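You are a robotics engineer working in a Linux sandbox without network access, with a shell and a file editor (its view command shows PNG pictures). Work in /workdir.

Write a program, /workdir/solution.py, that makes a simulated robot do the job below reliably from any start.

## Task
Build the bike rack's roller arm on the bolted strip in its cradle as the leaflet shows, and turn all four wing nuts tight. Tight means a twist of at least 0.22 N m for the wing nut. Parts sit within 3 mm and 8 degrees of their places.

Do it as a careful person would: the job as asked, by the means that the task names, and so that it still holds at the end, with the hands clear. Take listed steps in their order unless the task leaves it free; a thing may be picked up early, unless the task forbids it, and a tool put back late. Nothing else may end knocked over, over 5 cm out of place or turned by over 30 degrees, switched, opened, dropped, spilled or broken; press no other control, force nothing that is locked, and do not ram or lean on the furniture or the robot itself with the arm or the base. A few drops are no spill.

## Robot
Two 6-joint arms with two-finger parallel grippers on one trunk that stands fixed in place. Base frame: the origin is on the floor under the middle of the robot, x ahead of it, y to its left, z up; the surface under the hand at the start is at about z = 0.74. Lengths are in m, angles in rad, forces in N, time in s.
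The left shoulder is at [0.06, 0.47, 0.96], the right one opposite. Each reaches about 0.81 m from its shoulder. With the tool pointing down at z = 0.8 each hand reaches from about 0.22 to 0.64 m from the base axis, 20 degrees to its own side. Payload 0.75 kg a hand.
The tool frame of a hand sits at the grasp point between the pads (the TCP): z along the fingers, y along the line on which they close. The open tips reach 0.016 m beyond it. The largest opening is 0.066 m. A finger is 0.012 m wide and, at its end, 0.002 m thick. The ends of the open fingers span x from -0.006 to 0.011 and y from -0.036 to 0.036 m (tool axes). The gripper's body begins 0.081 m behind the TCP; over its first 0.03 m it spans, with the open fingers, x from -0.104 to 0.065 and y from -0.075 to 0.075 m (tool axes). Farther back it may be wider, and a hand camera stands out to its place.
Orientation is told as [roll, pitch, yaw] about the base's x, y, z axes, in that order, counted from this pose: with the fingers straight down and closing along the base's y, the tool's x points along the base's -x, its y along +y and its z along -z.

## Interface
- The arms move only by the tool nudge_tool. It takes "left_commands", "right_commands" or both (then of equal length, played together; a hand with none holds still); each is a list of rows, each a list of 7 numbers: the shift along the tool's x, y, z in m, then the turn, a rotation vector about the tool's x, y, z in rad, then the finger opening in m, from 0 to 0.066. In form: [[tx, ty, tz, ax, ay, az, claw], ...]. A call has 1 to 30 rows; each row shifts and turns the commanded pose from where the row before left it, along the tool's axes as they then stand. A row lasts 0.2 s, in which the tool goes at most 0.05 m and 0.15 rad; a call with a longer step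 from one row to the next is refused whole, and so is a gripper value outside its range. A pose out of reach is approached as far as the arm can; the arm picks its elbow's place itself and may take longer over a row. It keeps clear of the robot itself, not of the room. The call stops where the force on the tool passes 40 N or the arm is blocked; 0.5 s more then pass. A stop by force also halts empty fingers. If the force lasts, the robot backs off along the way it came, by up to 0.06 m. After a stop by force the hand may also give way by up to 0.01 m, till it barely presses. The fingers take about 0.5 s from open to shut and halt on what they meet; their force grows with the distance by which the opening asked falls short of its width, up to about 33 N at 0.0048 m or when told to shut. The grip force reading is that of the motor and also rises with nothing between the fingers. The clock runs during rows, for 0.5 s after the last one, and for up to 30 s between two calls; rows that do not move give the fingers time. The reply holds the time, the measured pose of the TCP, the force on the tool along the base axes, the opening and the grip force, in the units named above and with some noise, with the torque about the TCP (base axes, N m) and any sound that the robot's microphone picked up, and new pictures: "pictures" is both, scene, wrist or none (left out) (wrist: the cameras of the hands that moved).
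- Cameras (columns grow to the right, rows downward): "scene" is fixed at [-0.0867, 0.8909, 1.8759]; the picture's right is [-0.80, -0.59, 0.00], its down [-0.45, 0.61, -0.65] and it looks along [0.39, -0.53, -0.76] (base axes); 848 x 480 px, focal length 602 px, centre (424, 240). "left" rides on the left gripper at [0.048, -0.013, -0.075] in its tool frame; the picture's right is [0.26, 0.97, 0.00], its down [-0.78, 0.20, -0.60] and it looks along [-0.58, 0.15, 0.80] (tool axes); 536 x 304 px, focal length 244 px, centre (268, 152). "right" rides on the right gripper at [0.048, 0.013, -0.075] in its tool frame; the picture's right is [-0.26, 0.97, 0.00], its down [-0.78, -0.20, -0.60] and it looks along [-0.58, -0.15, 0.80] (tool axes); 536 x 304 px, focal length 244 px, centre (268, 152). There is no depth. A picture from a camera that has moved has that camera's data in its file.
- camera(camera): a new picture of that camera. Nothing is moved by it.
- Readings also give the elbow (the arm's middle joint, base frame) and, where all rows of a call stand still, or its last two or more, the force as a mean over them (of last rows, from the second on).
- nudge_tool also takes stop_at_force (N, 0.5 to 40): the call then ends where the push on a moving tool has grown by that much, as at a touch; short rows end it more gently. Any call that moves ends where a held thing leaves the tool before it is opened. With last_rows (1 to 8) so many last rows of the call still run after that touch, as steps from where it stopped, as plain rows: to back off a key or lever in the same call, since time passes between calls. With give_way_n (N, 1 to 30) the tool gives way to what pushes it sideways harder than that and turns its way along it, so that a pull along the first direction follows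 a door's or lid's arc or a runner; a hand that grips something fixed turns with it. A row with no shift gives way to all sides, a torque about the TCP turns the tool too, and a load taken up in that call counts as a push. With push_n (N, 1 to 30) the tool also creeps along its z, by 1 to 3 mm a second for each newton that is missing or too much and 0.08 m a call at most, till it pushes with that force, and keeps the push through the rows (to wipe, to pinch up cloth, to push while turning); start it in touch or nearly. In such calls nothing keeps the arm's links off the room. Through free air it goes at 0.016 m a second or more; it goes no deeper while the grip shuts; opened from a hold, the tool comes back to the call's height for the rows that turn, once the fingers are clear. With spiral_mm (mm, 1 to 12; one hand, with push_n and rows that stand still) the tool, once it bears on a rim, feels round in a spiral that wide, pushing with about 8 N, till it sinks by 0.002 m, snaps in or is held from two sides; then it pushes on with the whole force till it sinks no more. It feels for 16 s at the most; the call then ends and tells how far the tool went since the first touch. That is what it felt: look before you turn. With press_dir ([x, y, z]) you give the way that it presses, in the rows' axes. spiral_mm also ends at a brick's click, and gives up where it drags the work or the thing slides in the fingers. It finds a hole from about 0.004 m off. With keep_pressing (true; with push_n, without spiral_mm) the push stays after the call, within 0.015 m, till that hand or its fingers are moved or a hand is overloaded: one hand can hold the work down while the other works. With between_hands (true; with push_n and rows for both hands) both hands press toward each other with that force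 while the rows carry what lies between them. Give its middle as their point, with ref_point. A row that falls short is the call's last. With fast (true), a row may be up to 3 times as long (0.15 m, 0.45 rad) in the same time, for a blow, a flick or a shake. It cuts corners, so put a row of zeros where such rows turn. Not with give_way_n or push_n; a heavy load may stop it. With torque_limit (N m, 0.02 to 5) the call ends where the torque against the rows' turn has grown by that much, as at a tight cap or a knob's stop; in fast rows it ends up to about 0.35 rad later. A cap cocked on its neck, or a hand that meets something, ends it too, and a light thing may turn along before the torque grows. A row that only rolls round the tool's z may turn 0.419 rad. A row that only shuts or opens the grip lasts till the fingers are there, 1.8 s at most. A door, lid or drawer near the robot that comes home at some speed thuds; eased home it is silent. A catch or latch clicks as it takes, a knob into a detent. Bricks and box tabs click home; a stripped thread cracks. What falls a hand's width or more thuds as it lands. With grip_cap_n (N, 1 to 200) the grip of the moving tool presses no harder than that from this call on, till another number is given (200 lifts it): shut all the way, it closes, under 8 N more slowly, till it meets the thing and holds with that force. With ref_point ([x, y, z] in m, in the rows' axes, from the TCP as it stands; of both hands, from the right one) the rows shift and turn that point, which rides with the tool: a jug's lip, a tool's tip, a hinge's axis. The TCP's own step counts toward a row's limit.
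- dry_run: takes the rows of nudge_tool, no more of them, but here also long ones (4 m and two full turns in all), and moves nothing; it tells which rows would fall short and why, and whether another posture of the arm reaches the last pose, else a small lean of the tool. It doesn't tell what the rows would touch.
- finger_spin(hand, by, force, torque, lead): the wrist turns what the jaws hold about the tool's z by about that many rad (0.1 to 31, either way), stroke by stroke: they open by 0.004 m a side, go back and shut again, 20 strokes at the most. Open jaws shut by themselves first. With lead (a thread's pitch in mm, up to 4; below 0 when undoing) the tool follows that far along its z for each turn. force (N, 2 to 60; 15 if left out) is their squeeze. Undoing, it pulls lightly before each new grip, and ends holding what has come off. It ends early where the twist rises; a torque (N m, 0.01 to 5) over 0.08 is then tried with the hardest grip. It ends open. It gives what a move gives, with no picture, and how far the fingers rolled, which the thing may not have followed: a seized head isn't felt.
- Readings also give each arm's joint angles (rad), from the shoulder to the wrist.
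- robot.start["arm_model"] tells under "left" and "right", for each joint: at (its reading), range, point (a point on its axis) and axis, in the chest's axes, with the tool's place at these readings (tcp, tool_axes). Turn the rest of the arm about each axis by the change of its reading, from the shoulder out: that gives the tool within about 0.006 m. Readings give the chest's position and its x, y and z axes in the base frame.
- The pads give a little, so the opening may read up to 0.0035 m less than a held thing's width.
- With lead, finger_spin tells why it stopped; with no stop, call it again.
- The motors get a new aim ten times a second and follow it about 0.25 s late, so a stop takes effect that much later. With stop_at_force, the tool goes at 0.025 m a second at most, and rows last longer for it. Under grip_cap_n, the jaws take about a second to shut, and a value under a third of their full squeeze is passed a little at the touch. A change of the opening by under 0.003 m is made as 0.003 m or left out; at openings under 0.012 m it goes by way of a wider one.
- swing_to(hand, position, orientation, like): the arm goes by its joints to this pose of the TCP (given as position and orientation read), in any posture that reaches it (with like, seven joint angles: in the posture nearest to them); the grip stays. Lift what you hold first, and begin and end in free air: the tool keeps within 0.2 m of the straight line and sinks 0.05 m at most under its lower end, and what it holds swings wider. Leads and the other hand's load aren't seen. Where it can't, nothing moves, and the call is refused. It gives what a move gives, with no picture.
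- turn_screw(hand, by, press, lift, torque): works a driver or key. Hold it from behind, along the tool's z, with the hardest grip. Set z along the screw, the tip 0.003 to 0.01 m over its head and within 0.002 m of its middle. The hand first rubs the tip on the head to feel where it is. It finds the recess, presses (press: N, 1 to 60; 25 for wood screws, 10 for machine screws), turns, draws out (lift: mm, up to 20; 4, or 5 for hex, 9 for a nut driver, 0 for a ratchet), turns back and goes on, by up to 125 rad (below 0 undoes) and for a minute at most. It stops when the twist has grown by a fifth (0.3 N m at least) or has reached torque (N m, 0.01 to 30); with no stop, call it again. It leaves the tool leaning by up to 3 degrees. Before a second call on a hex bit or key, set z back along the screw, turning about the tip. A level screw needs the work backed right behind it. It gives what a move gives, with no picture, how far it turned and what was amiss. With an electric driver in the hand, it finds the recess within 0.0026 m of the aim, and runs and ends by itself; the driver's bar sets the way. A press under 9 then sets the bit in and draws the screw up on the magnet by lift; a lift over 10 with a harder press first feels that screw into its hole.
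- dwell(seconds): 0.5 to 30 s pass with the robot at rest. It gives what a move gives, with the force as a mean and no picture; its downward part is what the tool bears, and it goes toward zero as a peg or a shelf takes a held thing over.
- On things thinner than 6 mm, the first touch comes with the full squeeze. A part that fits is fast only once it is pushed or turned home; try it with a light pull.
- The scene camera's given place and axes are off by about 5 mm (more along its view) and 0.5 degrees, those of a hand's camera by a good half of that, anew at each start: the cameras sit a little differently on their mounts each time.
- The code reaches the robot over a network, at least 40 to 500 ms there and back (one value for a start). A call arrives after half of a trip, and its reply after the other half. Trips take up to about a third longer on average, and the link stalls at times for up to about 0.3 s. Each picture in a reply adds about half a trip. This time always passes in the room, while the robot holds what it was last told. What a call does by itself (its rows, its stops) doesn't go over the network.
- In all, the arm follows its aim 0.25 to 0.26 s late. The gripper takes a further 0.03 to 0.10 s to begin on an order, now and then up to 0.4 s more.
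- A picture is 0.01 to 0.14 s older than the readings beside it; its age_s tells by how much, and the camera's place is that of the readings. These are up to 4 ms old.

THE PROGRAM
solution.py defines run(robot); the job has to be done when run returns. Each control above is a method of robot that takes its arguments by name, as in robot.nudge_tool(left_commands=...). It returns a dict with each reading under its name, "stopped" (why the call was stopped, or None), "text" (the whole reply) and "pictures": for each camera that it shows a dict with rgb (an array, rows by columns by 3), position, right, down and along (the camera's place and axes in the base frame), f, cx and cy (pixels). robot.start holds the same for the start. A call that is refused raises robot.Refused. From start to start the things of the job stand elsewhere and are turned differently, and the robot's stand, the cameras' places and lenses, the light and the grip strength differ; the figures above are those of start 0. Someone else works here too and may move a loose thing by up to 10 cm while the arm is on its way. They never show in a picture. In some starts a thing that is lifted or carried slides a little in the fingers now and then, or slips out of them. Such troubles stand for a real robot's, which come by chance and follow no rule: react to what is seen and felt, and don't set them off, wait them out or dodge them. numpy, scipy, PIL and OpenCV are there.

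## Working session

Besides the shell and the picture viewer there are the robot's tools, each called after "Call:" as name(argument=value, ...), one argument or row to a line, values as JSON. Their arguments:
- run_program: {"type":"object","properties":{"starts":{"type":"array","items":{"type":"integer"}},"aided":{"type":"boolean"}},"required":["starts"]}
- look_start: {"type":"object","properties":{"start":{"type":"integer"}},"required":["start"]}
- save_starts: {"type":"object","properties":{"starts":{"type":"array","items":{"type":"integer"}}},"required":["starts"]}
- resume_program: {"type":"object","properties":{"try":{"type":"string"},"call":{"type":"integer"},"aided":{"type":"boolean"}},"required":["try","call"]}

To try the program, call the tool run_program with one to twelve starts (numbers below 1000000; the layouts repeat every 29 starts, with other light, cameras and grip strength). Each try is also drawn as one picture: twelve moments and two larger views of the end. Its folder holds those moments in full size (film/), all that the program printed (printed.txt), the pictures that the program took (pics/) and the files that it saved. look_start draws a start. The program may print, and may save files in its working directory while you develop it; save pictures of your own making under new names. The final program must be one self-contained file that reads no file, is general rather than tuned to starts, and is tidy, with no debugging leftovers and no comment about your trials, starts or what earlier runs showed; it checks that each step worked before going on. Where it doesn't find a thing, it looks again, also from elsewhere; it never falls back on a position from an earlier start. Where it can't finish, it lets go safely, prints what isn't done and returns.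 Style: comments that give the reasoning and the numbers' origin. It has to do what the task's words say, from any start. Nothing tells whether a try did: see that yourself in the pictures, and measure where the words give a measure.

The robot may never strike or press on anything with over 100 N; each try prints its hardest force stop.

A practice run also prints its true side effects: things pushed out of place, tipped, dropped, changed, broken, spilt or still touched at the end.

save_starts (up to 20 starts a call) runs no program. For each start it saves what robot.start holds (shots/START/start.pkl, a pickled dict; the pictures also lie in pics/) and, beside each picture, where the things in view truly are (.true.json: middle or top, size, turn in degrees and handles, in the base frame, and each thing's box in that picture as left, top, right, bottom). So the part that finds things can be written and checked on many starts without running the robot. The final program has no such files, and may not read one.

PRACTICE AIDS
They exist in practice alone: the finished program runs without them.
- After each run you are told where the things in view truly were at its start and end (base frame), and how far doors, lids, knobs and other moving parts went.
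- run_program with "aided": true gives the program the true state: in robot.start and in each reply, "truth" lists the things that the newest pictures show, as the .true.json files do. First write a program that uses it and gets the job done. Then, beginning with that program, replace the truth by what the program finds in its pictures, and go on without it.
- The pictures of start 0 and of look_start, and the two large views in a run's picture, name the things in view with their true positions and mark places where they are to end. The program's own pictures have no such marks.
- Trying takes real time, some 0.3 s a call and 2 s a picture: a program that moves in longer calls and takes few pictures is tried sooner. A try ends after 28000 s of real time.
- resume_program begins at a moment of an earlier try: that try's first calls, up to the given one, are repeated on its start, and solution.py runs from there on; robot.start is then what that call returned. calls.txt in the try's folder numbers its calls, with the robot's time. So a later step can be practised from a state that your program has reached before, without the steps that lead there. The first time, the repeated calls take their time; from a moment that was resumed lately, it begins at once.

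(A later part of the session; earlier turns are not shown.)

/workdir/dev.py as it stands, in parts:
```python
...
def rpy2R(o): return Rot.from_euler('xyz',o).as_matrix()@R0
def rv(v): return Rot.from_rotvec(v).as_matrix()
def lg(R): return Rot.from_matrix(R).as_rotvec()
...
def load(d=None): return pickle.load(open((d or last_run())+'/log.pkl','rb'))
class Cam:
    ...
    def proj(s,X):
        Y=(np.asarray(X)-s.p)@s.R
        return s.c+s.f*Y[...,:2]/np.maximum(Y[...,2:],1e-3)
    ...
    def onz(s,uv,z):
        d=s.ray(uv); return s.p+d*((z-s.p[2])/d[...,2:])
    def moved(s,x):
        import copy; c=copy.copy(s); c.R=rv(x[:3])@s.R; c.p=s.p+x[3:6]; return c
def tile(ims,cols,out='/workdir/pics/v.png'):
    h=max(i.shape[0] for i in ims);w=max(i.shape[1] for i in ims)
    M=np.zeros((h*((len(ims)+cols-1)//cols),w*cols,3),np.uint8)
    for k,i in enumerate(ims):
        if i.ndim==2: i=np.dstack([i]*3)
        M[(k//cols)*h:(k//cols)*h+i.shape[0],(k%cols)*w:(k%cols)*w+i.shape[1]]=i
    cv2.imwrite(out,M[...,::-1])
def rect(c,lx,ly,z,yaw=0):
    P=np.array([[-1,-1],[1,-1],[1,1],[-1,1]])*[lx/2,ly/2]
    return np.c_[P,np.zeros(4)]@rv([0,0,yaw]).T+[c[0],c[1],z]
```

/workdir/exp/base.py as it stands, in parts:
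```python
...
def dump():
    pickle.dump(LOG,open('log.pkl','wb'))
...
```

View /workdir/pics/v.png

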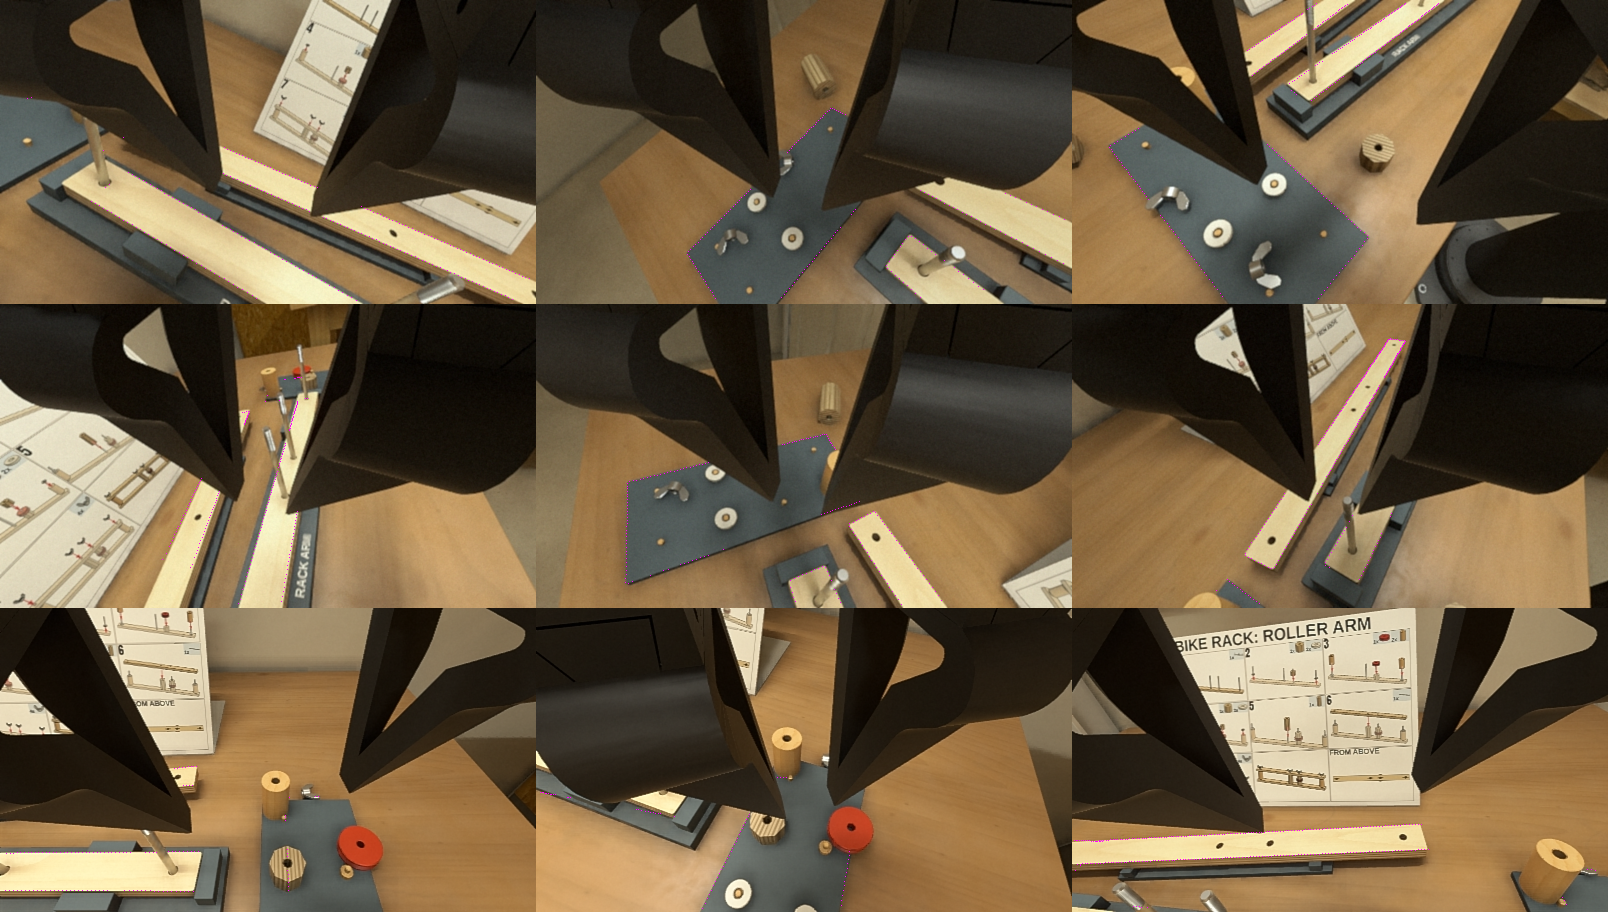

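```bash
cd /workdir; cat >> dev.py <<'EOF'
def expm(w):
    t=np.linalg.norm(w)
    if t<1e-12: return np.eye(3)
    k=w/t; K=np.array([[0,-k[2],k[1]],[k[2],0,-k[0]],[-k[1],k[0],0]])
    return np.eye(3)+np.sin(t)*K+(1-np.cos(t))*K@K
class Kin:
    J=[0,1,3,4,5,6]
    def __init__(s,start,side):
        m=start['arm_model'][side]; c=np.array([0,0,0.96])
        s.q0=np.array(m['at'])[s.J]; s.pt=np.array(m['point'])[s.J]+c; s.ax=np.array(m['axis'])[s.J]
        s.tcp=np.array(m['tcp'])+c; s.R=np.array(m['tool_axes']).T
    def fk(s,q):
        R=np.eye(3);t=np.zeros(3);P=[];A=[]
        for i in range(6):
            p=R@s.pt[i]+t;a=R@s.ax[i];P.append(p);A.append(a)
            E=expm(a*(q[i]-s.q0[i]));R=E@R;t=E@(t-p)+p
        return R@s.tcp+t,R@s.R,np.array(P),np.array(A)
EOF
cat > t2.py <<'EOF'
from dev import *
from scipy.optimize import least_squares
from scipy.ndimage import map_coordinates
import sys
L=load('runs/005_start3'); start=L[0][2]
F=pickle.load(open('fit1.pkl','rb'))
def model(g):
    rects=[(rect([.52,.03],.0381,.5334,.779),'w'),(rect([.63+g[0],.063+g[1]],.0381,.5334,.776,np.radians(6)+g[2]),'w'),(rect([.495+g[3],.42+g[4]],.28,.125,.749,g[5]),'b'),(rect([.495+g[6],-.36+g[7]],.28,.125,.749,g[8]),'b')]
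    X=[];D=[];K=[]
    for Q,k in rects:
        for i in range(4):
            a,b=Q[i],Q[(i+1)%4]; n=int(round(np.linalg.norm(b-a)/0.006+.01)); t=((np.arange(n)+.5)/n)[:,None]
            X.append(a+t*(b-a)); D.append(0*t+(b-a)/np.linalg.norm(b-a)); K+= [k=='w']*n
    return np.vstack(X),np.vstack(D),np.array(K)
def measure(c,g,rng):
    X,D,K=model(g); N=np.cross(D,[0,0,1.])
    # the far/near side faces of the board: silhouette is the foot where the side faces the camera
    X=X.copy(); dz=np.where((~K)&(((c.p-X)*N).sum(1)>0),-0.009,0); X[:,2]+=dz
    f=cv2.GaussianBlur(c.rgb.astype(np.float32),(0,0),0.6)
    fing=cv2.dilate(((f.max(2)<45)&(f[...,2]<f[...,0])).astype(np.uint8),np.ones((5,5)))
    offs=np.arange(-rng-1,rng+1.01,.25)
    u=c.proj(X); t=c.proj(X+D*1e-4)-u; t/=np.linalg.norm(t,axis=1)[:,None]+1e-12; n=np.c_[t[:,1],-t[:,0]]
    n*=np.sign(((c.proj(X+N*1e-4)-u)*n).sum(1))[:,None]
    ok=(u[:,0]>3)&(u[:,0]<532)&(u[:,1]>3)&(u[:,1]<300)&(((X-c.p)@c.R)[:,2]>0.05)
    S=u[:,None]+n[:,None]*offs[None,:,None]
    G=lambda im:map_coordinates(im,[S[...,1],S[...,0]],order=3,mode='nearest')
    p=np.where(K[:,None],G(f[...,1]),-G(f[...,0]));p/=np.abs(p).max(1)[:,None]+1
    gr=p[:,:-4]-p[:,4:]; j=gr.argmax(1); ok&=(gr.max(1)>0.06)&(map_coordinates(fing,[S[...,1],S[...,0]],order=0,mode='nearest').max(1)==0)&(j>0)&(j<gr.shape[1]-1)
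    j=np.clip(j,1,gr.shape[1]-2); i=np.arange(len(j)); a,b,cc=gr[i,j-1],gr[i,j],gr[i,j+1]
    o=offs[j+2]+.25*0.5*(a-cc)/(a-2*b+cc-1e-9)
    return np.where(ok)[0],(u+n*o[:,None])[ok],n[ok],dz[ok],K[ok]
for side in('left','right'):
    kin=Kin(start,side); S=[f for f in F if f[0]==side]
    Q=[np.array(f[2][side+'_joint angles'])[kin.J] for f in S]; FK=[kin.fk(q) for q in Q]
    cams=[Cam(f[2]['pictures'][side]) for f in S]; tcp=[np.array(f[2][side+'_position']) for f in S]
    def pred(i,th):
        p,R,P,A=FK[i]
        # gravity moments of point masses at the wrist and the hand
        tau=lambda X:np.cross(X-P,[0,0,-1.])
        gm=(tau(p-0.12*R[:,2])*A).sum(1); gw=(tau(P[4])*A).sum(1)
        d=th[:6].copy(); d[1]+=th[6]*(gm[1]+gw[1]); d[2]+=th[7]*(gm[2]+gw[2]); d[3]+=th[8]*gm[3]; d[4]+=th[9]*gm[4]
        p2,R2,_,_=kin.fk(Q[i]+d); E=R2@R.T; c=cams[i]
        import copy; o=copy.copy(c); o.p=p2+E@(c.p-p)+R2@th[13:16]+th[16:19]; o.R=E@c.R@expm(th[10:13]); return o
    sig=np.r_[[.1]*6,.05,.05,.2,.2,[.006]*3,[.003]*3,[.003]*3]
    good=[i for i,f in enumerate(S) if np.linalg.norm(cams[i].moved(f[3]).p+rv(f[3][:3])@(tcp[i]-cams[i].p)-tcp[i])<0.009 and f[4][:3].max()<0.008]
    def f0(th):
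        o=[th/sig]
        for i in good:
            c=pred(i,th);m=cams[i].moved(S[i][3]); o+= [lg(c.R@m.R.T)/0.005,(c.p-m.p)/0.002]
        return np.concatenate(o)
    th=least_squares(f0,np.zeros(19),x_scale=sig,loss='soft_l1').x
    g=np.zeros(9); gs=np.array([.0005,.0005,.006]*3); bias=np.zeros(2)
    for rng in(6,3,2,2):
        M=[measure(pred(i,th),g,rng) for i in range(len(S))]
        def res(z,i,X):
            c=pred(i,z[:19]); idx,t,n,dz,K=M[i]; return ((c.proj(X[idx]+dz[:,None]*[0,0,1])-t)*n).sum(1)+np.where(K,z[28],z[29])
        def f1(z):
            X=model(z[19:28])[0]
            return np.concatenate([z[:19]/sig,z[19:28]/gs]+[res(z,i,X) for i in range(len(S))])
        r=least_squares(f1,np.r_[th,g,bias],x_scale=np.r_[sig,gs,1,1],loss='cauchy',f_scale=0.7,max_nfev=12); th=r.x[:19];g=r.x[19:28];bias=r.x[28:]
    print(side,'offs deg',np.degrees(th[:6]).round(2),'compl',th[6:10].round(3),'mount',np.degrees(th[10:13]).round(2),(th[13:16]*1e3).round(1),'base',(th[16:]*1e3).round(1),'g',g,'bias',bias)
    X=model(g)[0]
    print('median px',[round(float(np.median(abs(res(r.x,i,X)))),2) for i in range(len(S))])
    pickle.dump(([pred(i,th) for i in range(len(S))],[f[2] for f in S],g),open(f'cams_{side}.pkl','wb'))
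EOF
time python3 t2.py
```

```text
left offs deg [ 0.91 -0.76  0.84 -1.75 -0.29  1.26] compl [ 0.008 -0.006  1.584 -0.042] mount [-0.37  0.1   0.09] [ 0.4 -1.6 -0.7] base [ 2.6  1.2 -2. ] g [-0.0016  0.     -0.0026 -0.0012  0.0002 -0.0023 -0.003  -0.0067  0.0009] bias [ 0.1975 -0.308 ]
median px [0.26, 0.2, 0.27, 0.18, 0.2, 0.16, 0.23, 0.17, 0.18, 0.34, 0.17, 0.33, 0.25, 0.17, 0.42, 0.23, 0.18, 0.35, 0.29, 0.25, 0.16, 0.11, 0.33]
right offs deg [ 1.39 -0.29  0.17 -3.75 -1.07 -4.48] compl [ 0.007  0.007 -1.092 -0.043] mount [ 0.13 -0.01 -0.04] [-0.4  0.4 -2. ] base [-2.1  0.6 -1.1] g [-0.0023 -0.0004 -0.0029 -0.0001 -0.0001 -0.0021 -0.0014  0.      0.0032] bias [ 0.0794 -0.7009]
median px [0.21, 0.43, 0.19, 0.24, 0.18, 0.32, 0.16, 0.32, 0.13, 0.1, 0.21, 0.34, 0.24, 0.37, 0.19, 0.38, 0.5, 0.3, 0.21, 0.26, 0.16, 0.13, 0.63]
real	0m34.227s
user	0m35.870s
sys	0m3.075s
```

```bash
cd /workdir; cat >> dev.py <<'EOF'
def ortho(c,x0,x1,y0,y1,z,res=0.0005,grid=0.01):
    xs=np.arange(x1,x0,-res);ys=np.arange(y1,y0,-res)
    X=np.stack(np.broadcast_arrays(xs[:,None],ys[None,:],z),-1); u=c.proj(X).astype(np.float32)
    u[((X-c.p)@c.R)[...,2]<0.02]=-10
    return cv2.remap(c.rgb,u[...,0],u[...,1],cv2.INTER_CUBIC)
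def draw(im,c,P,col=(255,0,255),closed=True,s=1):
    u=((c.proj(P)+.5)*s-.5)*16
    if (((np.asarray(P)-c.p)@c.R)[:,2]<0.01).any(): return
    cv2.polylines(im,[np.round(u).astype(np.int32)],closed,col,1,cv2.LINE_AA,4)
def big(c,s): return cv2.resize(c.rgb,None,fx=s,fy=s,interpolation=cv2.INTER_CUBIC)
def circ(c,r,ax=(0,0,1.),n=24):
    ax=np.array(ax,float); e=np.cross(ax,[1,.1,0.03]);e/=np.linalg.norm(e);f=np.cross(ax,e);t=np.arange(n)*2*np.pi/n
    return np.array(c)+r*(np.cos(t)[:,None]*e+np.sin(t)[:,None]*f)
EOF
cat > t3.py <<'EOF'
from dev import *
C=[];
for s in('left','right'):
    c,r,g=pickle.load(open(f'cams_{s}.pkl','rb'));C+=c
# holes in the top strip and bolts' feet
H=[]
for c in C:
    ctr=np.array([.63+g[0],.063+g[1],.776]);yaw=np.radians(6)+g[2];Rz=rv([0,0,yaw])
    f=cv2.GaussianBlur(c.rgb[...,1].astype(np.float32),(0,0),.7); bg=cv2.morphologyEx(f,cv2.MORPH_CLOSE,np.ones((21,21)))
    n,l,st,ce=cv2.connectedComponentsWithStats((f<0.55*bg).astype(np.uint8))
    for i in range(1,n):
        if 10<st[i,4]<250:
            X=c.onz(ce[i],.776);q=(X-ctr)@Rz
            if abs(q[0])<.004 and abs(q[1])<.266:
                v,u=np.where(l==i);W=c.onz(np.c_[u,v],.776);H.append([*q[:2],4*np.sqrt(np.linalg.eigvalsh(np.cov(W[:,:2].T)).mean())])
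H=np.array(H);H=H[H[:,1].argsort()];print((H*1000).round(1).tolist())
ims=[]
for i in (0,2,6,25,26,31):
    c=C[i];im=big(c,1.5)
    for y in(.2477,-.2477,0.0,-.0635):
        draw(im,c,circ([.52,.03+y,.779],.004),s=1.5);draw(im,c,circ([.52,.03+y,.883],.004),s=1.5)
    draw(im,c,rect([.52,.03],.075,.58,.74),(0,255,0),s=1.5);draw(im,c,rect([.52,.03],.075,.58,.752),(0,255,0),s=1.5)
    ims.append(im[::-1,::-1])
tile(ims,2)
EOF
python3 t3.py
```

```text
[[-0.6, -243.3, 8.1], [0.9, -243.0, 8.4], [0.2, -242.9, 8.6], [-0.8, -242.7, 9.1], [-0.5, -242.7, 7.5], [-0.6, -242.6, 7.7], [0.5, -242.5, 8.7], [0.1, -242.1, 8.2], [-0.1, -241.9, 7.9], [0.1, -241.8, 8.5], [0.1, -241.7, 8.4], [-0.2, -241.6, 8.3], [-1.0, -241.6, 8.3], [0.1, -241.2, 8.5], [-0.6, -241.1, 7.9], [1.0, -240.3, 7.0], [1.7, -239.0, 5.8], [-0.8, -133.1, 18.9], [-3.1, -130.0, 21.6], [-0.1, -72.8, 8.2], [-1.1, -71.9, 7.8], [-0.2, -71.3, 7.9], [0.0, -70.9, 8.5], [0.9, -69.4, 7.1], [0.4, -69.2, 7.7], [1.0, -69.0, 7.1], [-0.1, -2.1, 8.1], [-0.0, -1.4, 8.6], [0.6, 0.5, 8.1], [1.2, 0.5, 7.2], [0.5, 0.6, 7.8], [0.8, 0.6, 7.4], [-1.2, 48.7, 32.2], [2.7, 120.6, 46.1], [-1.4, 124.1, 19.7], [-2.8, 175.9, 20.2], [-0.8, 241.1, 6.4], [0.5, 241.2, 7.7], [0.7, 241.6, 8.1], [0.7, 241.6, 8.3], [1.0, 241.7, 8.2], [-0.3, 242.0, 7.5], [0.6, 242.1, 8.8], [0.1, 242.1, 7.2], [0.3, 242.1, 7.3], [0.7, 242.1, 8.5], [0.3, 242.2, 7.2], [1.0, 242.3, 7.6], [0.7, 242.3, 8.0], [0.7, 242.4, 8.0], [0.7, 242.5, 7.8]]
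```

View /workdir/pics/v.png

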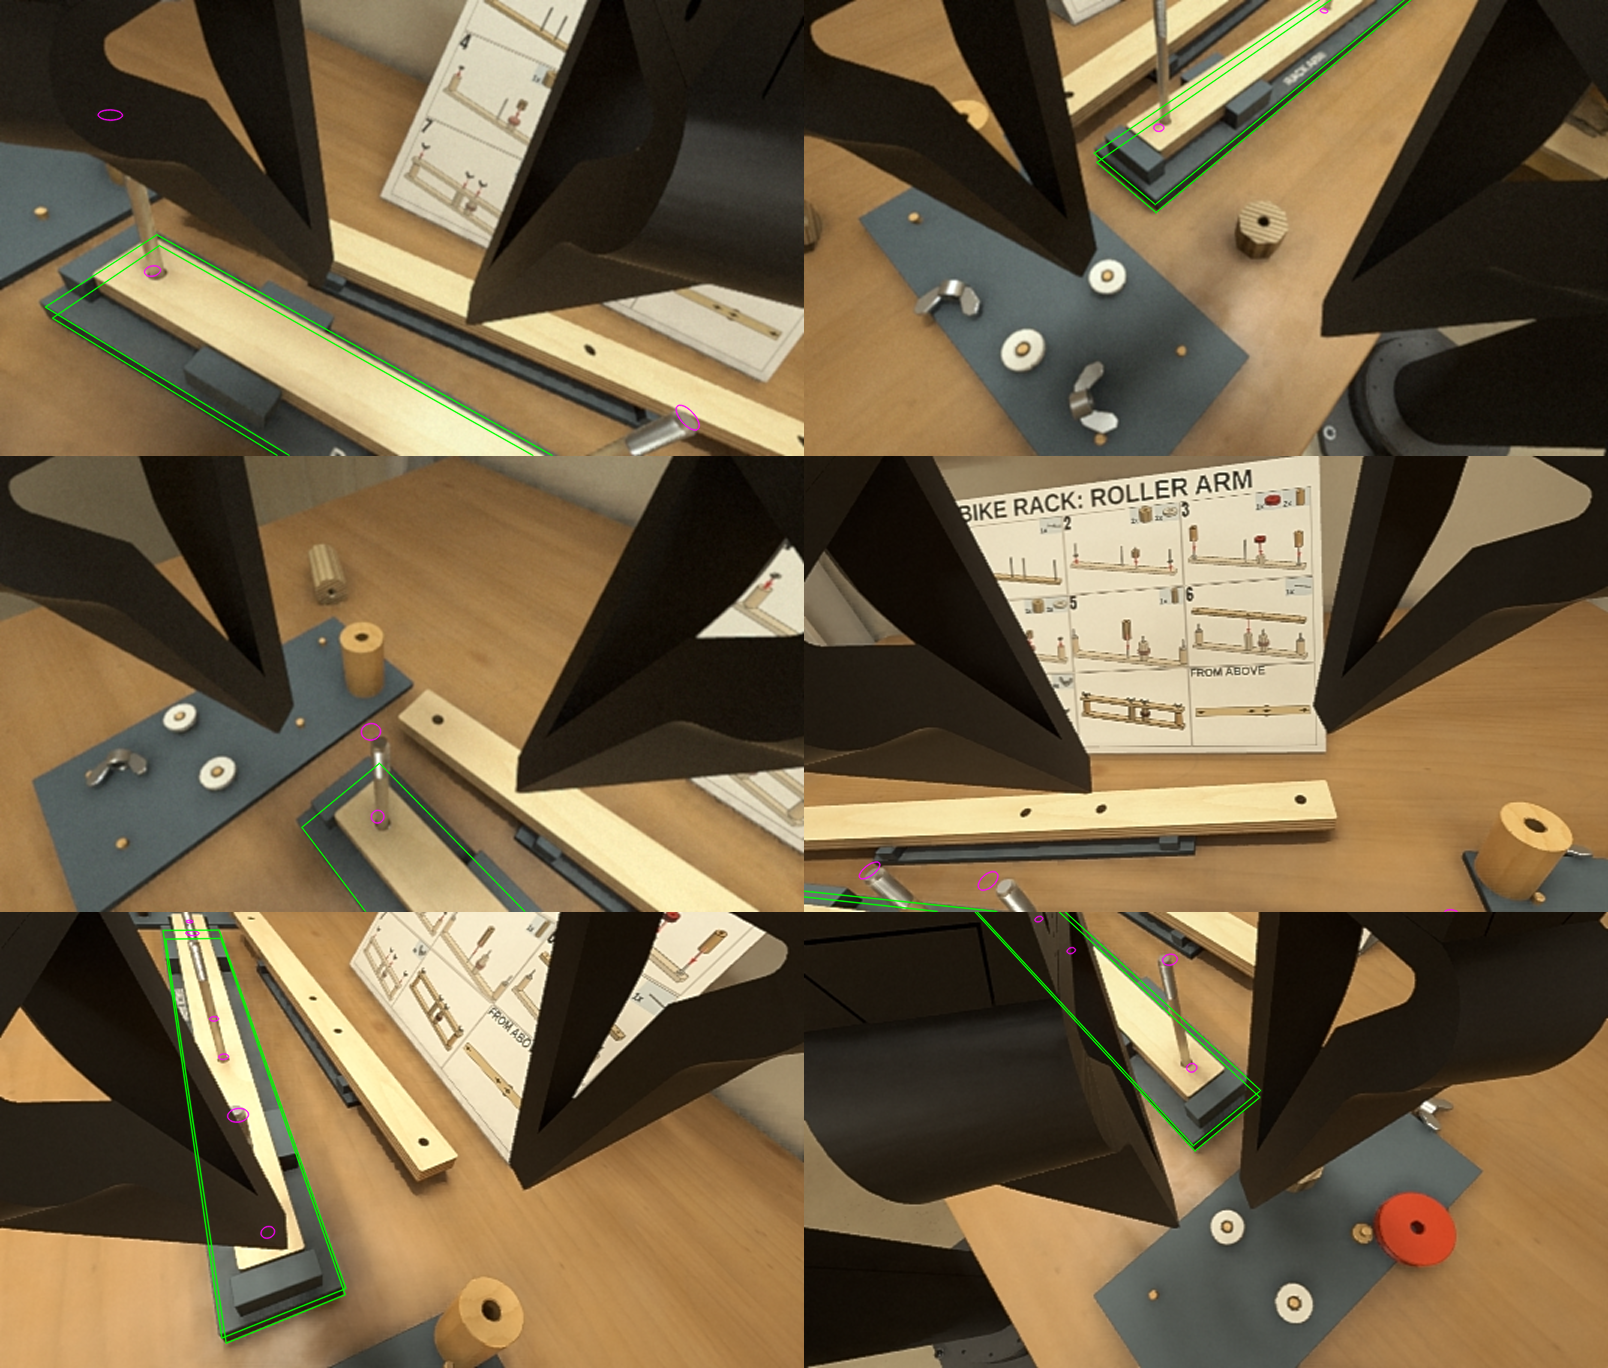

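```bash
cd /workdir; cat >> dev.py <<'EOF'
def ik(kin,p,R,q):
    q=np.array(q,float)
    for _ in range(30):
        p1,R1,P,A=kin.fk(q); e=np.r_[p-p1,lg(R@R1.T)]
        J=np.vstack([np.cross(A,p1-P).T,A.T]); q+=np.linalg.solve(J.T@J+1e-6*np.eye(6),J.T@e)
        if abs(e).max()<1e-6: break
    return q
EOF
cat > t4.py <<'EOF'
from dev import *
L=load('runs/005_start3'); start=L[0][2]
for side in('left','right'):
    kin=Kin(start,side); prev=None; rows=[]
    for k,kw,r in L:
        if k!=side: continue
        q=np.array(r[side+'_joint angles'])[kin.J]
        p,R,P,A=kin.fk(q)
        qr=ik(kin,np.array(r[side+'_position']),rpy2R(r[side+'_orientation']),q)
        qc=ik(kin,kw['p'],kw['R'],q)
        if prev is not None:
            v=lg(prev['R'].T@kw['R']); qb=ik(kin,kw['p']-0.05*(kw['p']-prev['p']),kw['R']@rv(-0.05*v),qc)
            if kw['tag']=='' or side=='x': rows.append(np.r_[np.sign(qc-qb),(qr-qc)*1000,(qc-qb)*20,1000*(p-r[side+'_position'])])
            elif kw['tag'][0] in 'xz': print(kw['tag'],((qc-q00)*1000).round(1),((qr-qc)*1000).round(1))
        if kw['tag'][:1] not in ('x','z') : q00=qc
        prev=kw
    rows=np.array(rows); print(side,'fk-read',abs(rows[:,18:]).max(0))
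    for j in range(6):
        m=abs(rows[:,12+j])>0.05
        a=rows[m&(rows[:,j]>0),6+j];b=rows[m&(rows[:,j]<0),6+j]
        print(j,'up',np.sort(a).round(0).astype(int),'down',np.sort(b).round(0).astype(int), '' if m.any() else rows[:,6+j].round())
EOF
python3 t4.py
```

```text
x1 [-0.9  3.  -4.4 -0.   1.4 -0.9] [-4.6 -8.9 13.3  7.8 -4.4 -8.1]
x1 [-1.9  6.1 -8.8 -0.   2.7 -1.9] [-3.3 -7.5 10.6  7.3 -4.  -6.7]
x1 [ -2.8   9.1 -13.3  -0.    4.1  -2.8] [-2.4 -8.7 12.7  7.3 -4.9 -5.8]
x1 [ -3.8  12.2 -17.7  -0.    5.5  -3.8] [-1.1 -7.  11.5  7.3 -5.5 -4.5]
x-1 [ -2.8   9.1 -13.3  -0.    4.1  -2.8] [-2.  -3.9  7.1  7.3 -4.1 -5.4]
x-1 [-1.9  6.1 -8.8 -0.   2.7 -1.9] [-3.  -0.9  2.6  7.3 -2.7 -6.3]
x-1 [-0.9  3.  -4.4 -0.   1.4 -0.9] [-3.9  1.8  0.5  7.7 -2.3 -7.4]
x-1 [ 0.  0. -0. -0.  0.  0.] [-5.5  5.5 -3.2  8.6 -0.5 -9.1]
x-1 [ 0.9 -3.   4.4  0.  -1.4  0.9] [-4.8  7.6 -1.1  8.3 -0.2 -8.4]
x-1 [ 1.9 -6.1  8.8  0.  -2.7  1.9] [-4.1 11.7 -7.   9.2  3.4 -5.8]
z1 [ 1.9 -6.7  6.3  0.   0.4  1.9] [-3.  11.7 -1.2  8.6 -1.1 -6.6]
z1 [ 1.9 -7.3  3.8  0.   3.5  1.9] [-3.  12.3  1.3  8.6 -4.2 -6.6]
z1 [ 1.9 -7.9  1.3  0.   6.7  1.9] [-2.9 11.7  4.8  8.6 -7.2 -6.5]
z1 [ 1.9 -8.6 -1.2  0.   9.8  1.9] [-2.2 12.7  6.8  8.4 -5.7 -5.8]
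z-1 [ 1.9 -7.9  1.3  0.   6.7  1.9] [-2.2 12.   3.8  8.4 -1.9 -5.8]
z-1 [ 1.9 -7.3  3.8  0.   3.5  1.9] [-2.2 11.3  1.1  8.4  1.5 -5.8]
z-1 [ 1.9 -6.7  6.3  0.   0.4  1.9] [-2.5  9.8 -0.2  9.4  1.6 -6.3]
z-1 [ 1.9 -6.1  8.8  0.  -2.7  1.9] [-2.  10.2 -3.9  7.7  3.4 -5.5]
z-1 [ 1.9 -5.4 11.2  0.  -5.8  1.9] [-1.7  8.9 -4.3  7.3  4.3 -5.1]
z-1 [ 1.9 -4.8 13.7  0.  -8.9  1.9] [-2.1  8.5 -3.   7.7  4.3 -5.6]
left fk-read [0.4769 0.576  0.581 ]
0 up [-6 -6 -5 -4 -3 -2  0  0  1  2  3] down [-7 -5 -3 -3 -2 -1  3] 
1 up [-10  -9  -9  -8  -8  -7  -7  -6  -3   0   4] down [ 6  9 13 14 15 17 18 19] 
2 up [-7 -4 -4 -1  1  1  1  2  2  5] down [-16   2   5   6   7   9  13  13  13  14  14  23] 
3 up [11 11 12 15 25] down [ 8  9 10 13 17 17 25 26] 
4 up [-16 -10 -10  -7  -5  -4  -2  -1  11] down [-3 -1 -1 -1  1  4  5] 
5 up [-25 -17 -12 -11 -10  -9  -7  -4  -3] down [-24 -11  -9  -7  -6  -5  -5  -4  -4  -3   1   2] 
right fk-read [0.744  0.807  0.6876]
0 up [-4 -3 -3 -2 -2 -1  0  0  0  1  3] down [-5 -5 -3 -1 -1  0  0  1  1] 
1 up [-16 -10 -10  -9  -6  -5  -5  -3  -2  -2  -2   8] down [ 9 14 17 17 17 19] 
2 up [-5 -5 -2 -2 -1  0  1  2] down [-17  -1   1   2   4   4   9  11  13  20  28] 
3 up [-3  2  5  6  9] down [ 3  6  6  8  9 12 13 13 14 14] 
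4 up [-14 -14  -7  -6  -5  -4  -3   0   0   4   5   7] down [-3 -3 -2 -1  5  8] 
5 up [-12  -8  -8  -8  -8  -6  -5  -4  -2  -2   0] down [-11  -5  -3  -2   0   0   1   1   1   4] 
```

```bash
cd /workdir; cat >> dev.py <<'EOF'
def box(im,c,ctr,size,yaw=0,col=(255,0,255),s=1,org=(0,0,0)):
    Rz=rv([0,0,yaw]);ctr=Rz@np.array(ctr)+org
    a=rect(ctr,size[0],size[1],ctr[2]-size[2]/2,yaw);b=a+[0,0,size[2]]
    draw(im,c,a,col,s=s);draw(im,c,b,col,s=s)
    for p,q in zip(a,b): draw(im,c,np.array([p,q]),col,False,s=s)
def crop(im,c,X,s,h=200,w=None):
    w=w or h
    u=((c.proj(X)+.5)*s).astype(int); im=cv2.copyMakeBorder(im,2000,2000,2000,2000,cv2.BORDER_CONSTANT)
    u=np.clip(u,-1500,np.array(im.shape[1::-1])-2500)
    return im[u[1]+2000-h:u[1]+2000+h,u[0]+2000-w:u[0]+2000+w][::-1,::-1]
EOF
cat > t3.py <<'EOF'
from dev import *
C=[];
for s in('left','right'):
    c,r,g=pickle.load(open(f'cams_{s}.pkl','rb'));C+=c
ims=[]
def mk(i,X,s=3):
    c=C[i]; c.rgb0=getattr(c,'rgb0',c.rgb); c.rgb=(255*(c.rgb0/255.)**0.6).astype(np.uint8); im=big(c,s)
    for sy in(1,-1):
        box(im,c,[0,sy*.274,.764],[.05,.012,.024],org=[.52,.03,0],s=s)
        for sx in(1,-1): box(im,c,[sx*.026,sy*.17,.764],[.012,.05,.024],org=[.52,.03,0],s=s)
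        box(im,c,[0,sy*.14,.7535],[.05,.012,.015],np.radians(6),org=[.628,.063,0],s=s)
    box(im,c,[0,0,.743],[.05,.3,.006],np.radians(6),org=[.628,.063,0],s=s,col=(0,255,0))
    for y in(.2415,-.2415,0.0,-.07):
        draw(im,c,circ([.52,.03+y,.779],.004),s=s);draw(im,c,circ([.52,.03+y,.879],.004),s=s)
    ims.append(crop(im,c,X,s,200,260))
mk(0,[.52,.25,.77]);mk(2,[.52,.25,.77],4);mk(23,[.52,-.19,.77]);mk(26,[.52,-.2,.77]);mk(25,[.62,0,.75]);mk(6,[.52,.27,.83]);mk(1,[.52,.29,.8]);mk(31,[.52,-.21,.83]);mk(25,[.52,-.02,.88])
tile(ims,3)
EOF
python3 t3.py
```

```text
(no output)
```

View /workdir/pics/v.png

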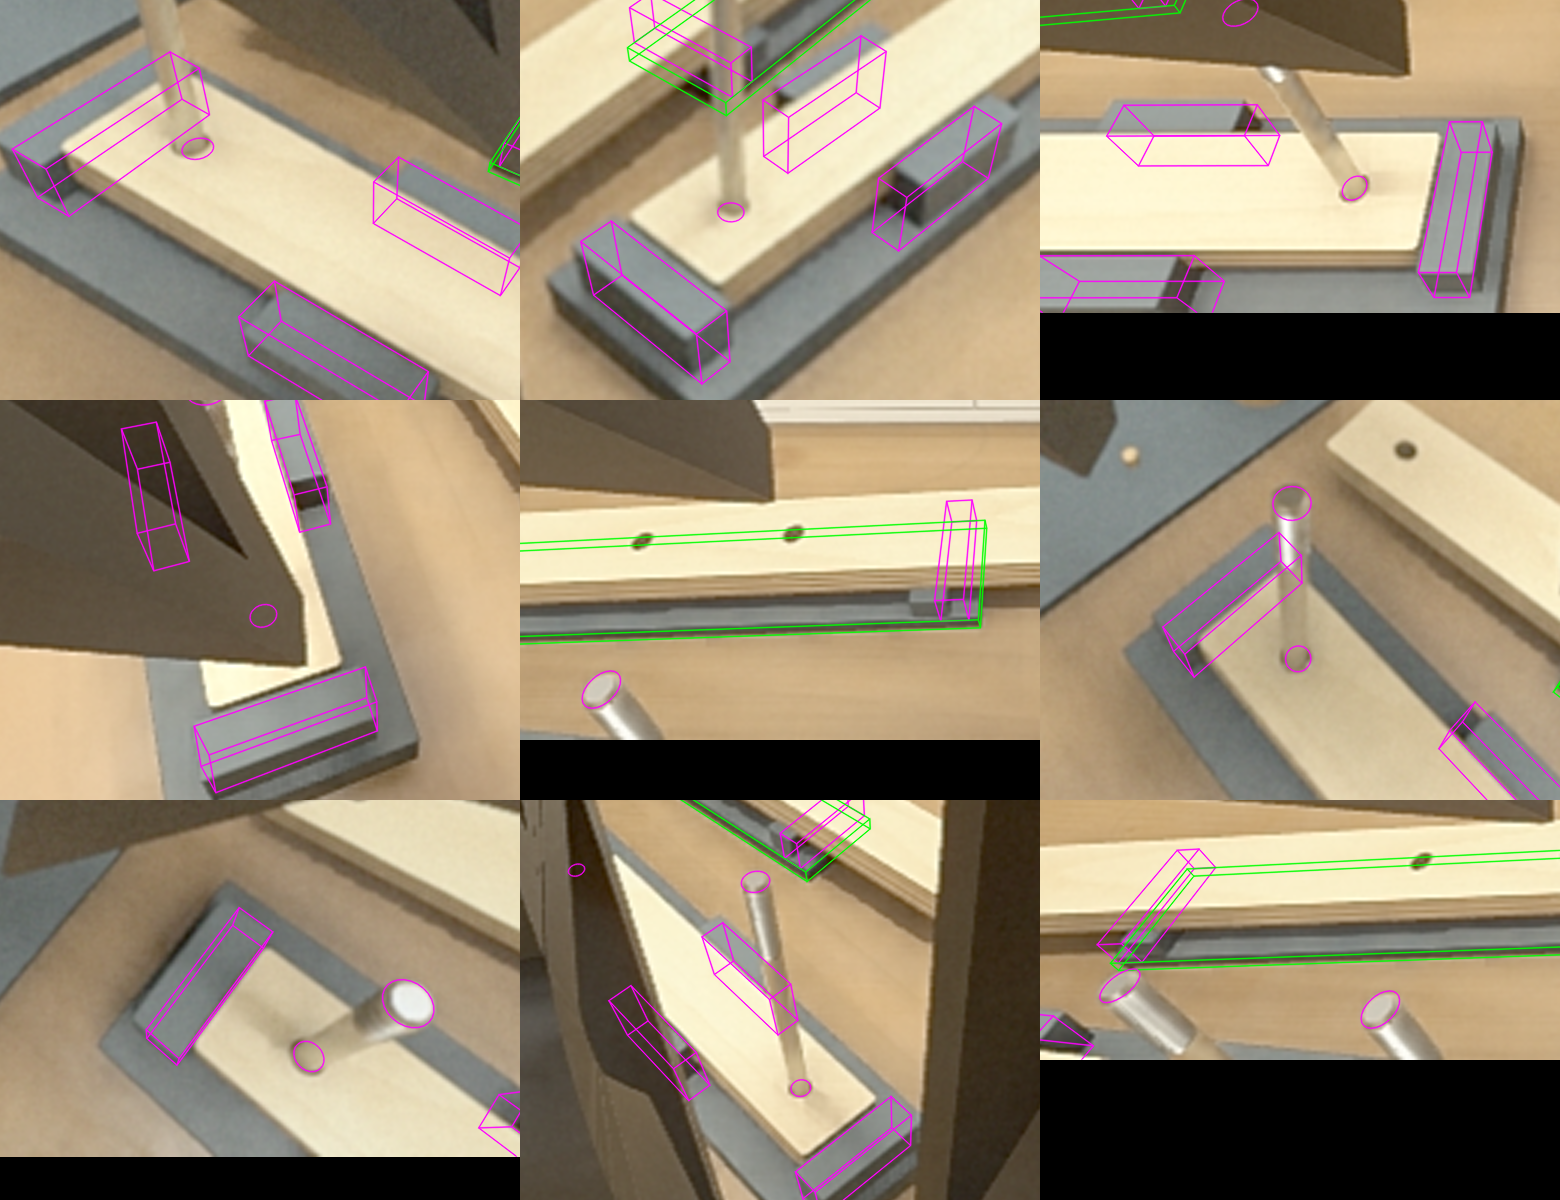

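```bash
cd /workdir; cat > t3.py <<'EOF'
from dev import *
c,r,g=pickle.load(open(f'cams_left.pkl','rb'))
ims=[]
for w in(0.066,0.04,0.02):
    S=[x.rgb.astype(float) for x,y in zip(c,r) if abs(y['left_width']-w)<0.002]
    m=np.mean(S,0); m=(255*(m/255)**0.5).astype(np.uint8); m=cv2.resize(m,None,fx=1.6,fy=1.6,interpolation=cv2.INTER_CUBIC)
    for u in range(0,536,50):
        for v in range(0,304,50):
            cv2.drawMarker(m,(int((u+.5)*1.6),int((v+.5)*1.6)),(0,255,0),cv2.MARKER_CROSS,5)
        cv2.putText(m,str(u),(int(u*1.6),12),0,.4,(0,0,255))
    for v in range(0,304,50): cv2.putText(m,str(v),(2,int(v*1.6)),0,.4,(0,0,255))
    ims.append(m)
L=load('runs/005_start3')
m=cv2.imread('runs/003_start0/pics/005_left.png')[...,::-1]; m=(255*(m/255)**0.5).astype(np.uint8); ims.append(cv2.resize(m,None,fx=1.6,fy=1.6,interpolation=cv2.INTER_CUBIC))
tile(ims,2)
x=r[0]; k=Cam(x['pictures']['left']); R=rpy2R(x['left_orientation']); print(R.T@(k.p-x['left_position']),R.T@k.R,k.f)
EOF
python3 t3.py
```

```text
[ 0.0484 -0.0137 -0.0758] [[ 0.2565 -0.7764 -0.5757]
 [ 0.9665  0.2063  0.1524]
 [ 0.0004 -0.5955  0.8034]] 243.9
```

View /workdir/pics/v.png

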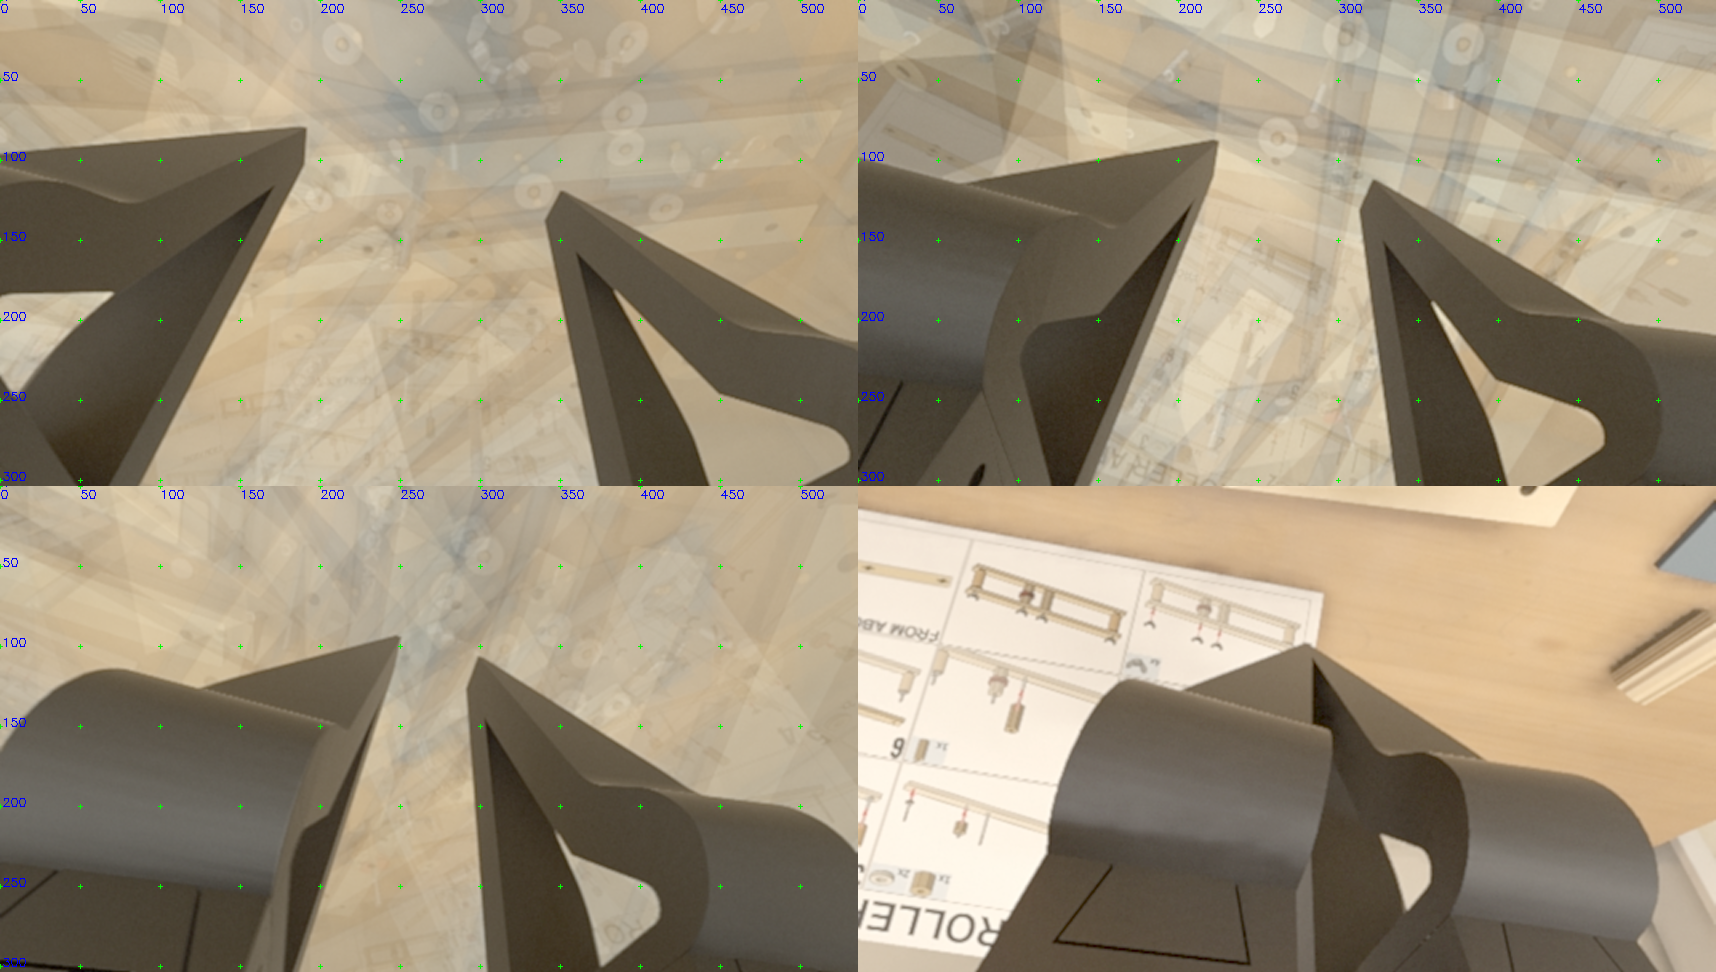

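```bash
cd /workdir; cat > t5.py <<'EOF'
from dev import *
from scipy.optimize import least_squares
from scipy.ndimage import distance_transform_edt as edt, map_coordinates
D=[]
for side in('left','right'):
    c,r,g=pickle.load(open(f'cams_{side}.pkl','rb'))
    x=r[0]; k=Cam(x['pictures'][side]); R=rpy2R(x[side+'_orientation']); k.p=R.T@(k.p-x[side+'_position']);k.R=R.T@k.R
    k.R=k.R@expm(np.radians([-.37,.1,.09] if side=='left' else [.13,0,-.04])); k.p+=[.0004,-.0016,-.0007] if side=='left' else [-.0004,.0004,-.002]
    for w in(0.066,0.04,0.02):
        S=[x.rgb.astype(float) for x,y in zip(c,r) if abs(y[side+'_width']-w)<0.002]
        m=np.mean(S,0); M=(m[...,0]<68)&(np.std(S,0)[...,0]<30)
        M=cv2.morphologyEx(M.astype(np.uint8),cv2.MORPH_OPEN,np.ones((2,2)))
        n,l,st,_=cv2.connectedComponentsWithStats(1-M,connectivity=4); M=l!=l[5,268]
        cs=np.vstack([q[:,0] for q in cv2.findContours(M.astype(np.uint8),cv2.RETR_LIST,cv2.CHAIN_APPROX_NONE)[0] if len(q)>100]); cs=cs[(cs[:,0]>0)&(cs[:,0]<535)&(cs[:,1]<303)][::3]
        D.append((k,w,cs,m))
def hulls(p,w):
    t=np.arange(16)*np.pi/8
    A=np.array([[p[0],0,p[2]],[p[1],0,p[2]],[p[0],.002,p[2]],[p[1],.002,p[2]],[p[3],0,-.04],[p[3],p[5],-.04],[p[4],0,-.07],[p[4],.02,-.07],[p[3],0,-.07],[p[3],p[5],-.07]])
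    B=np.array([[p[6]+p[8]*np.cos(a),y,p[7]+p[8]*np.sin(a)] for a in t for y in(p[9],p[10])]+[[p[11],y,-.08] for y in(p[9],p[10])])
    return [(H+[0,w/2,0])*[1,s,1] for s in(1,-1) for H in(A,B)]
def polys(p,k,w): return [cv2.convexHull(k.proj(H).astype(np.float32)) for H in hulls(p,w)]
def f(p):
    o=[]
    for k,w,cs,m in D:
        P=polys(p,k,w); o+=[max(cv2.pointPolygonTest(q,(float(u),float(v)),True) for q in P)-.5 for u,v in cs]
    return np.array(o)
p=np.array([.006,-.006,.014,.02,-.03,.02,.015,-.055,.012,.0,.025,.01])
r=least_squares(f,p,diff_step=None,x_scale=.001,loss='soft_l1',jac=lambda p:np.array([(f(p+1e-4*e)-f(p-1e-4*e))/2e-4 for e in np.eye(12)]).T,max_nfev=40); print(r.x*1000,np.percentile(abs(r.fun),[50,90,99,100]))
ims=[]
for k,w,cs,m in D:
    im=(255*(m/255)**.5).astype(np.uint8)
    cv2.polylines(im,[q.astype(np.int32) for q in polys(r.x,k,w)],True,(255,0,255)); ims.append(im)
tile(ims,3)
EOF
python3 t5.py
```

```text
[  8.1093  -2.6519  14.9784  16.2366 -14.1493  33.8183  17.9387 -48.6029   8.1592   2.1137  28.5767  22.4597] [ 1.7227 15.5759 42.9133 53.4279]
```

View /workdir/pics/v.png

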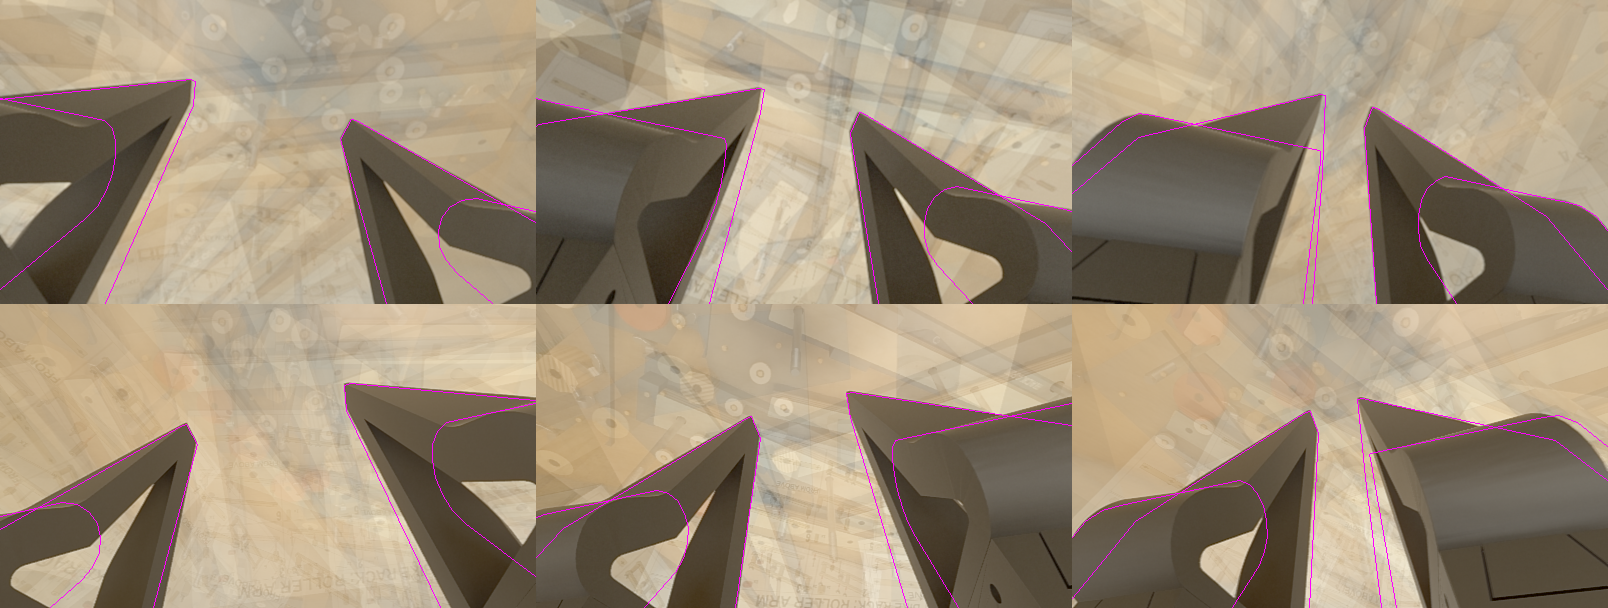

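```bash
cd /workdir; python3 - <<'EOF'
s=open('t5.py').read()
s=s.replace("[p[3],0,-.04],[p[3],p[5],-.04],[p[4],0,-.07],[p[4],.02,-.07],[p[3],0,-.07],[p[3],p[5],-.07]]","[p[3],p[12]*.65,-.04],[p[3],p[5],-.04],[p[4],p[12],-.07],[p[4],.03,-.07],[p[3],p[12],-.07],[p[3],p[5],-.07]]")
s=s.replace("[[p[0],0,p[2]],[p[1],0,p[2]],","[[p[0],p[13],p[2]],[p[1],p[13],p[2]],").replace("[p[0],.002,p[2]],[p[1],.002,p[2]]","[p[0],.002+p[13],p[2]],[p[1],.002+p[13],p[2]]")
s=s.replace("p=np.array([.006,-.006,.014,.02,-.03,.02,.015,-.055,.012,.0,.025,.01])","p=np.array([.008,-.003,.015,.016,-.02,.033,.016,-.052,.011,.005,.03,.02,.005,0])").replace("np.eye(12)","np.eye(14)").replace("loss='soft_l1'","loss='cauchy',f_scale=2").replace("(m[...,0]<68)&(np.std(S,0)[...,0]<30)","(m[...,0]<75)&(np.std(S,0)[...,0]<30)")
open('t5.py','w').write(s)
EOF
python3 t5.py
```

```text
[  6.563   -3.1907  18.1429  18.9116 -34.918   27.4452  14.258  -49.3446  11.5436   8.108   29.5275  13.5113   9.5653   0.91  ] [ 0.7699  2.8243  6.8843 21.9842]
```

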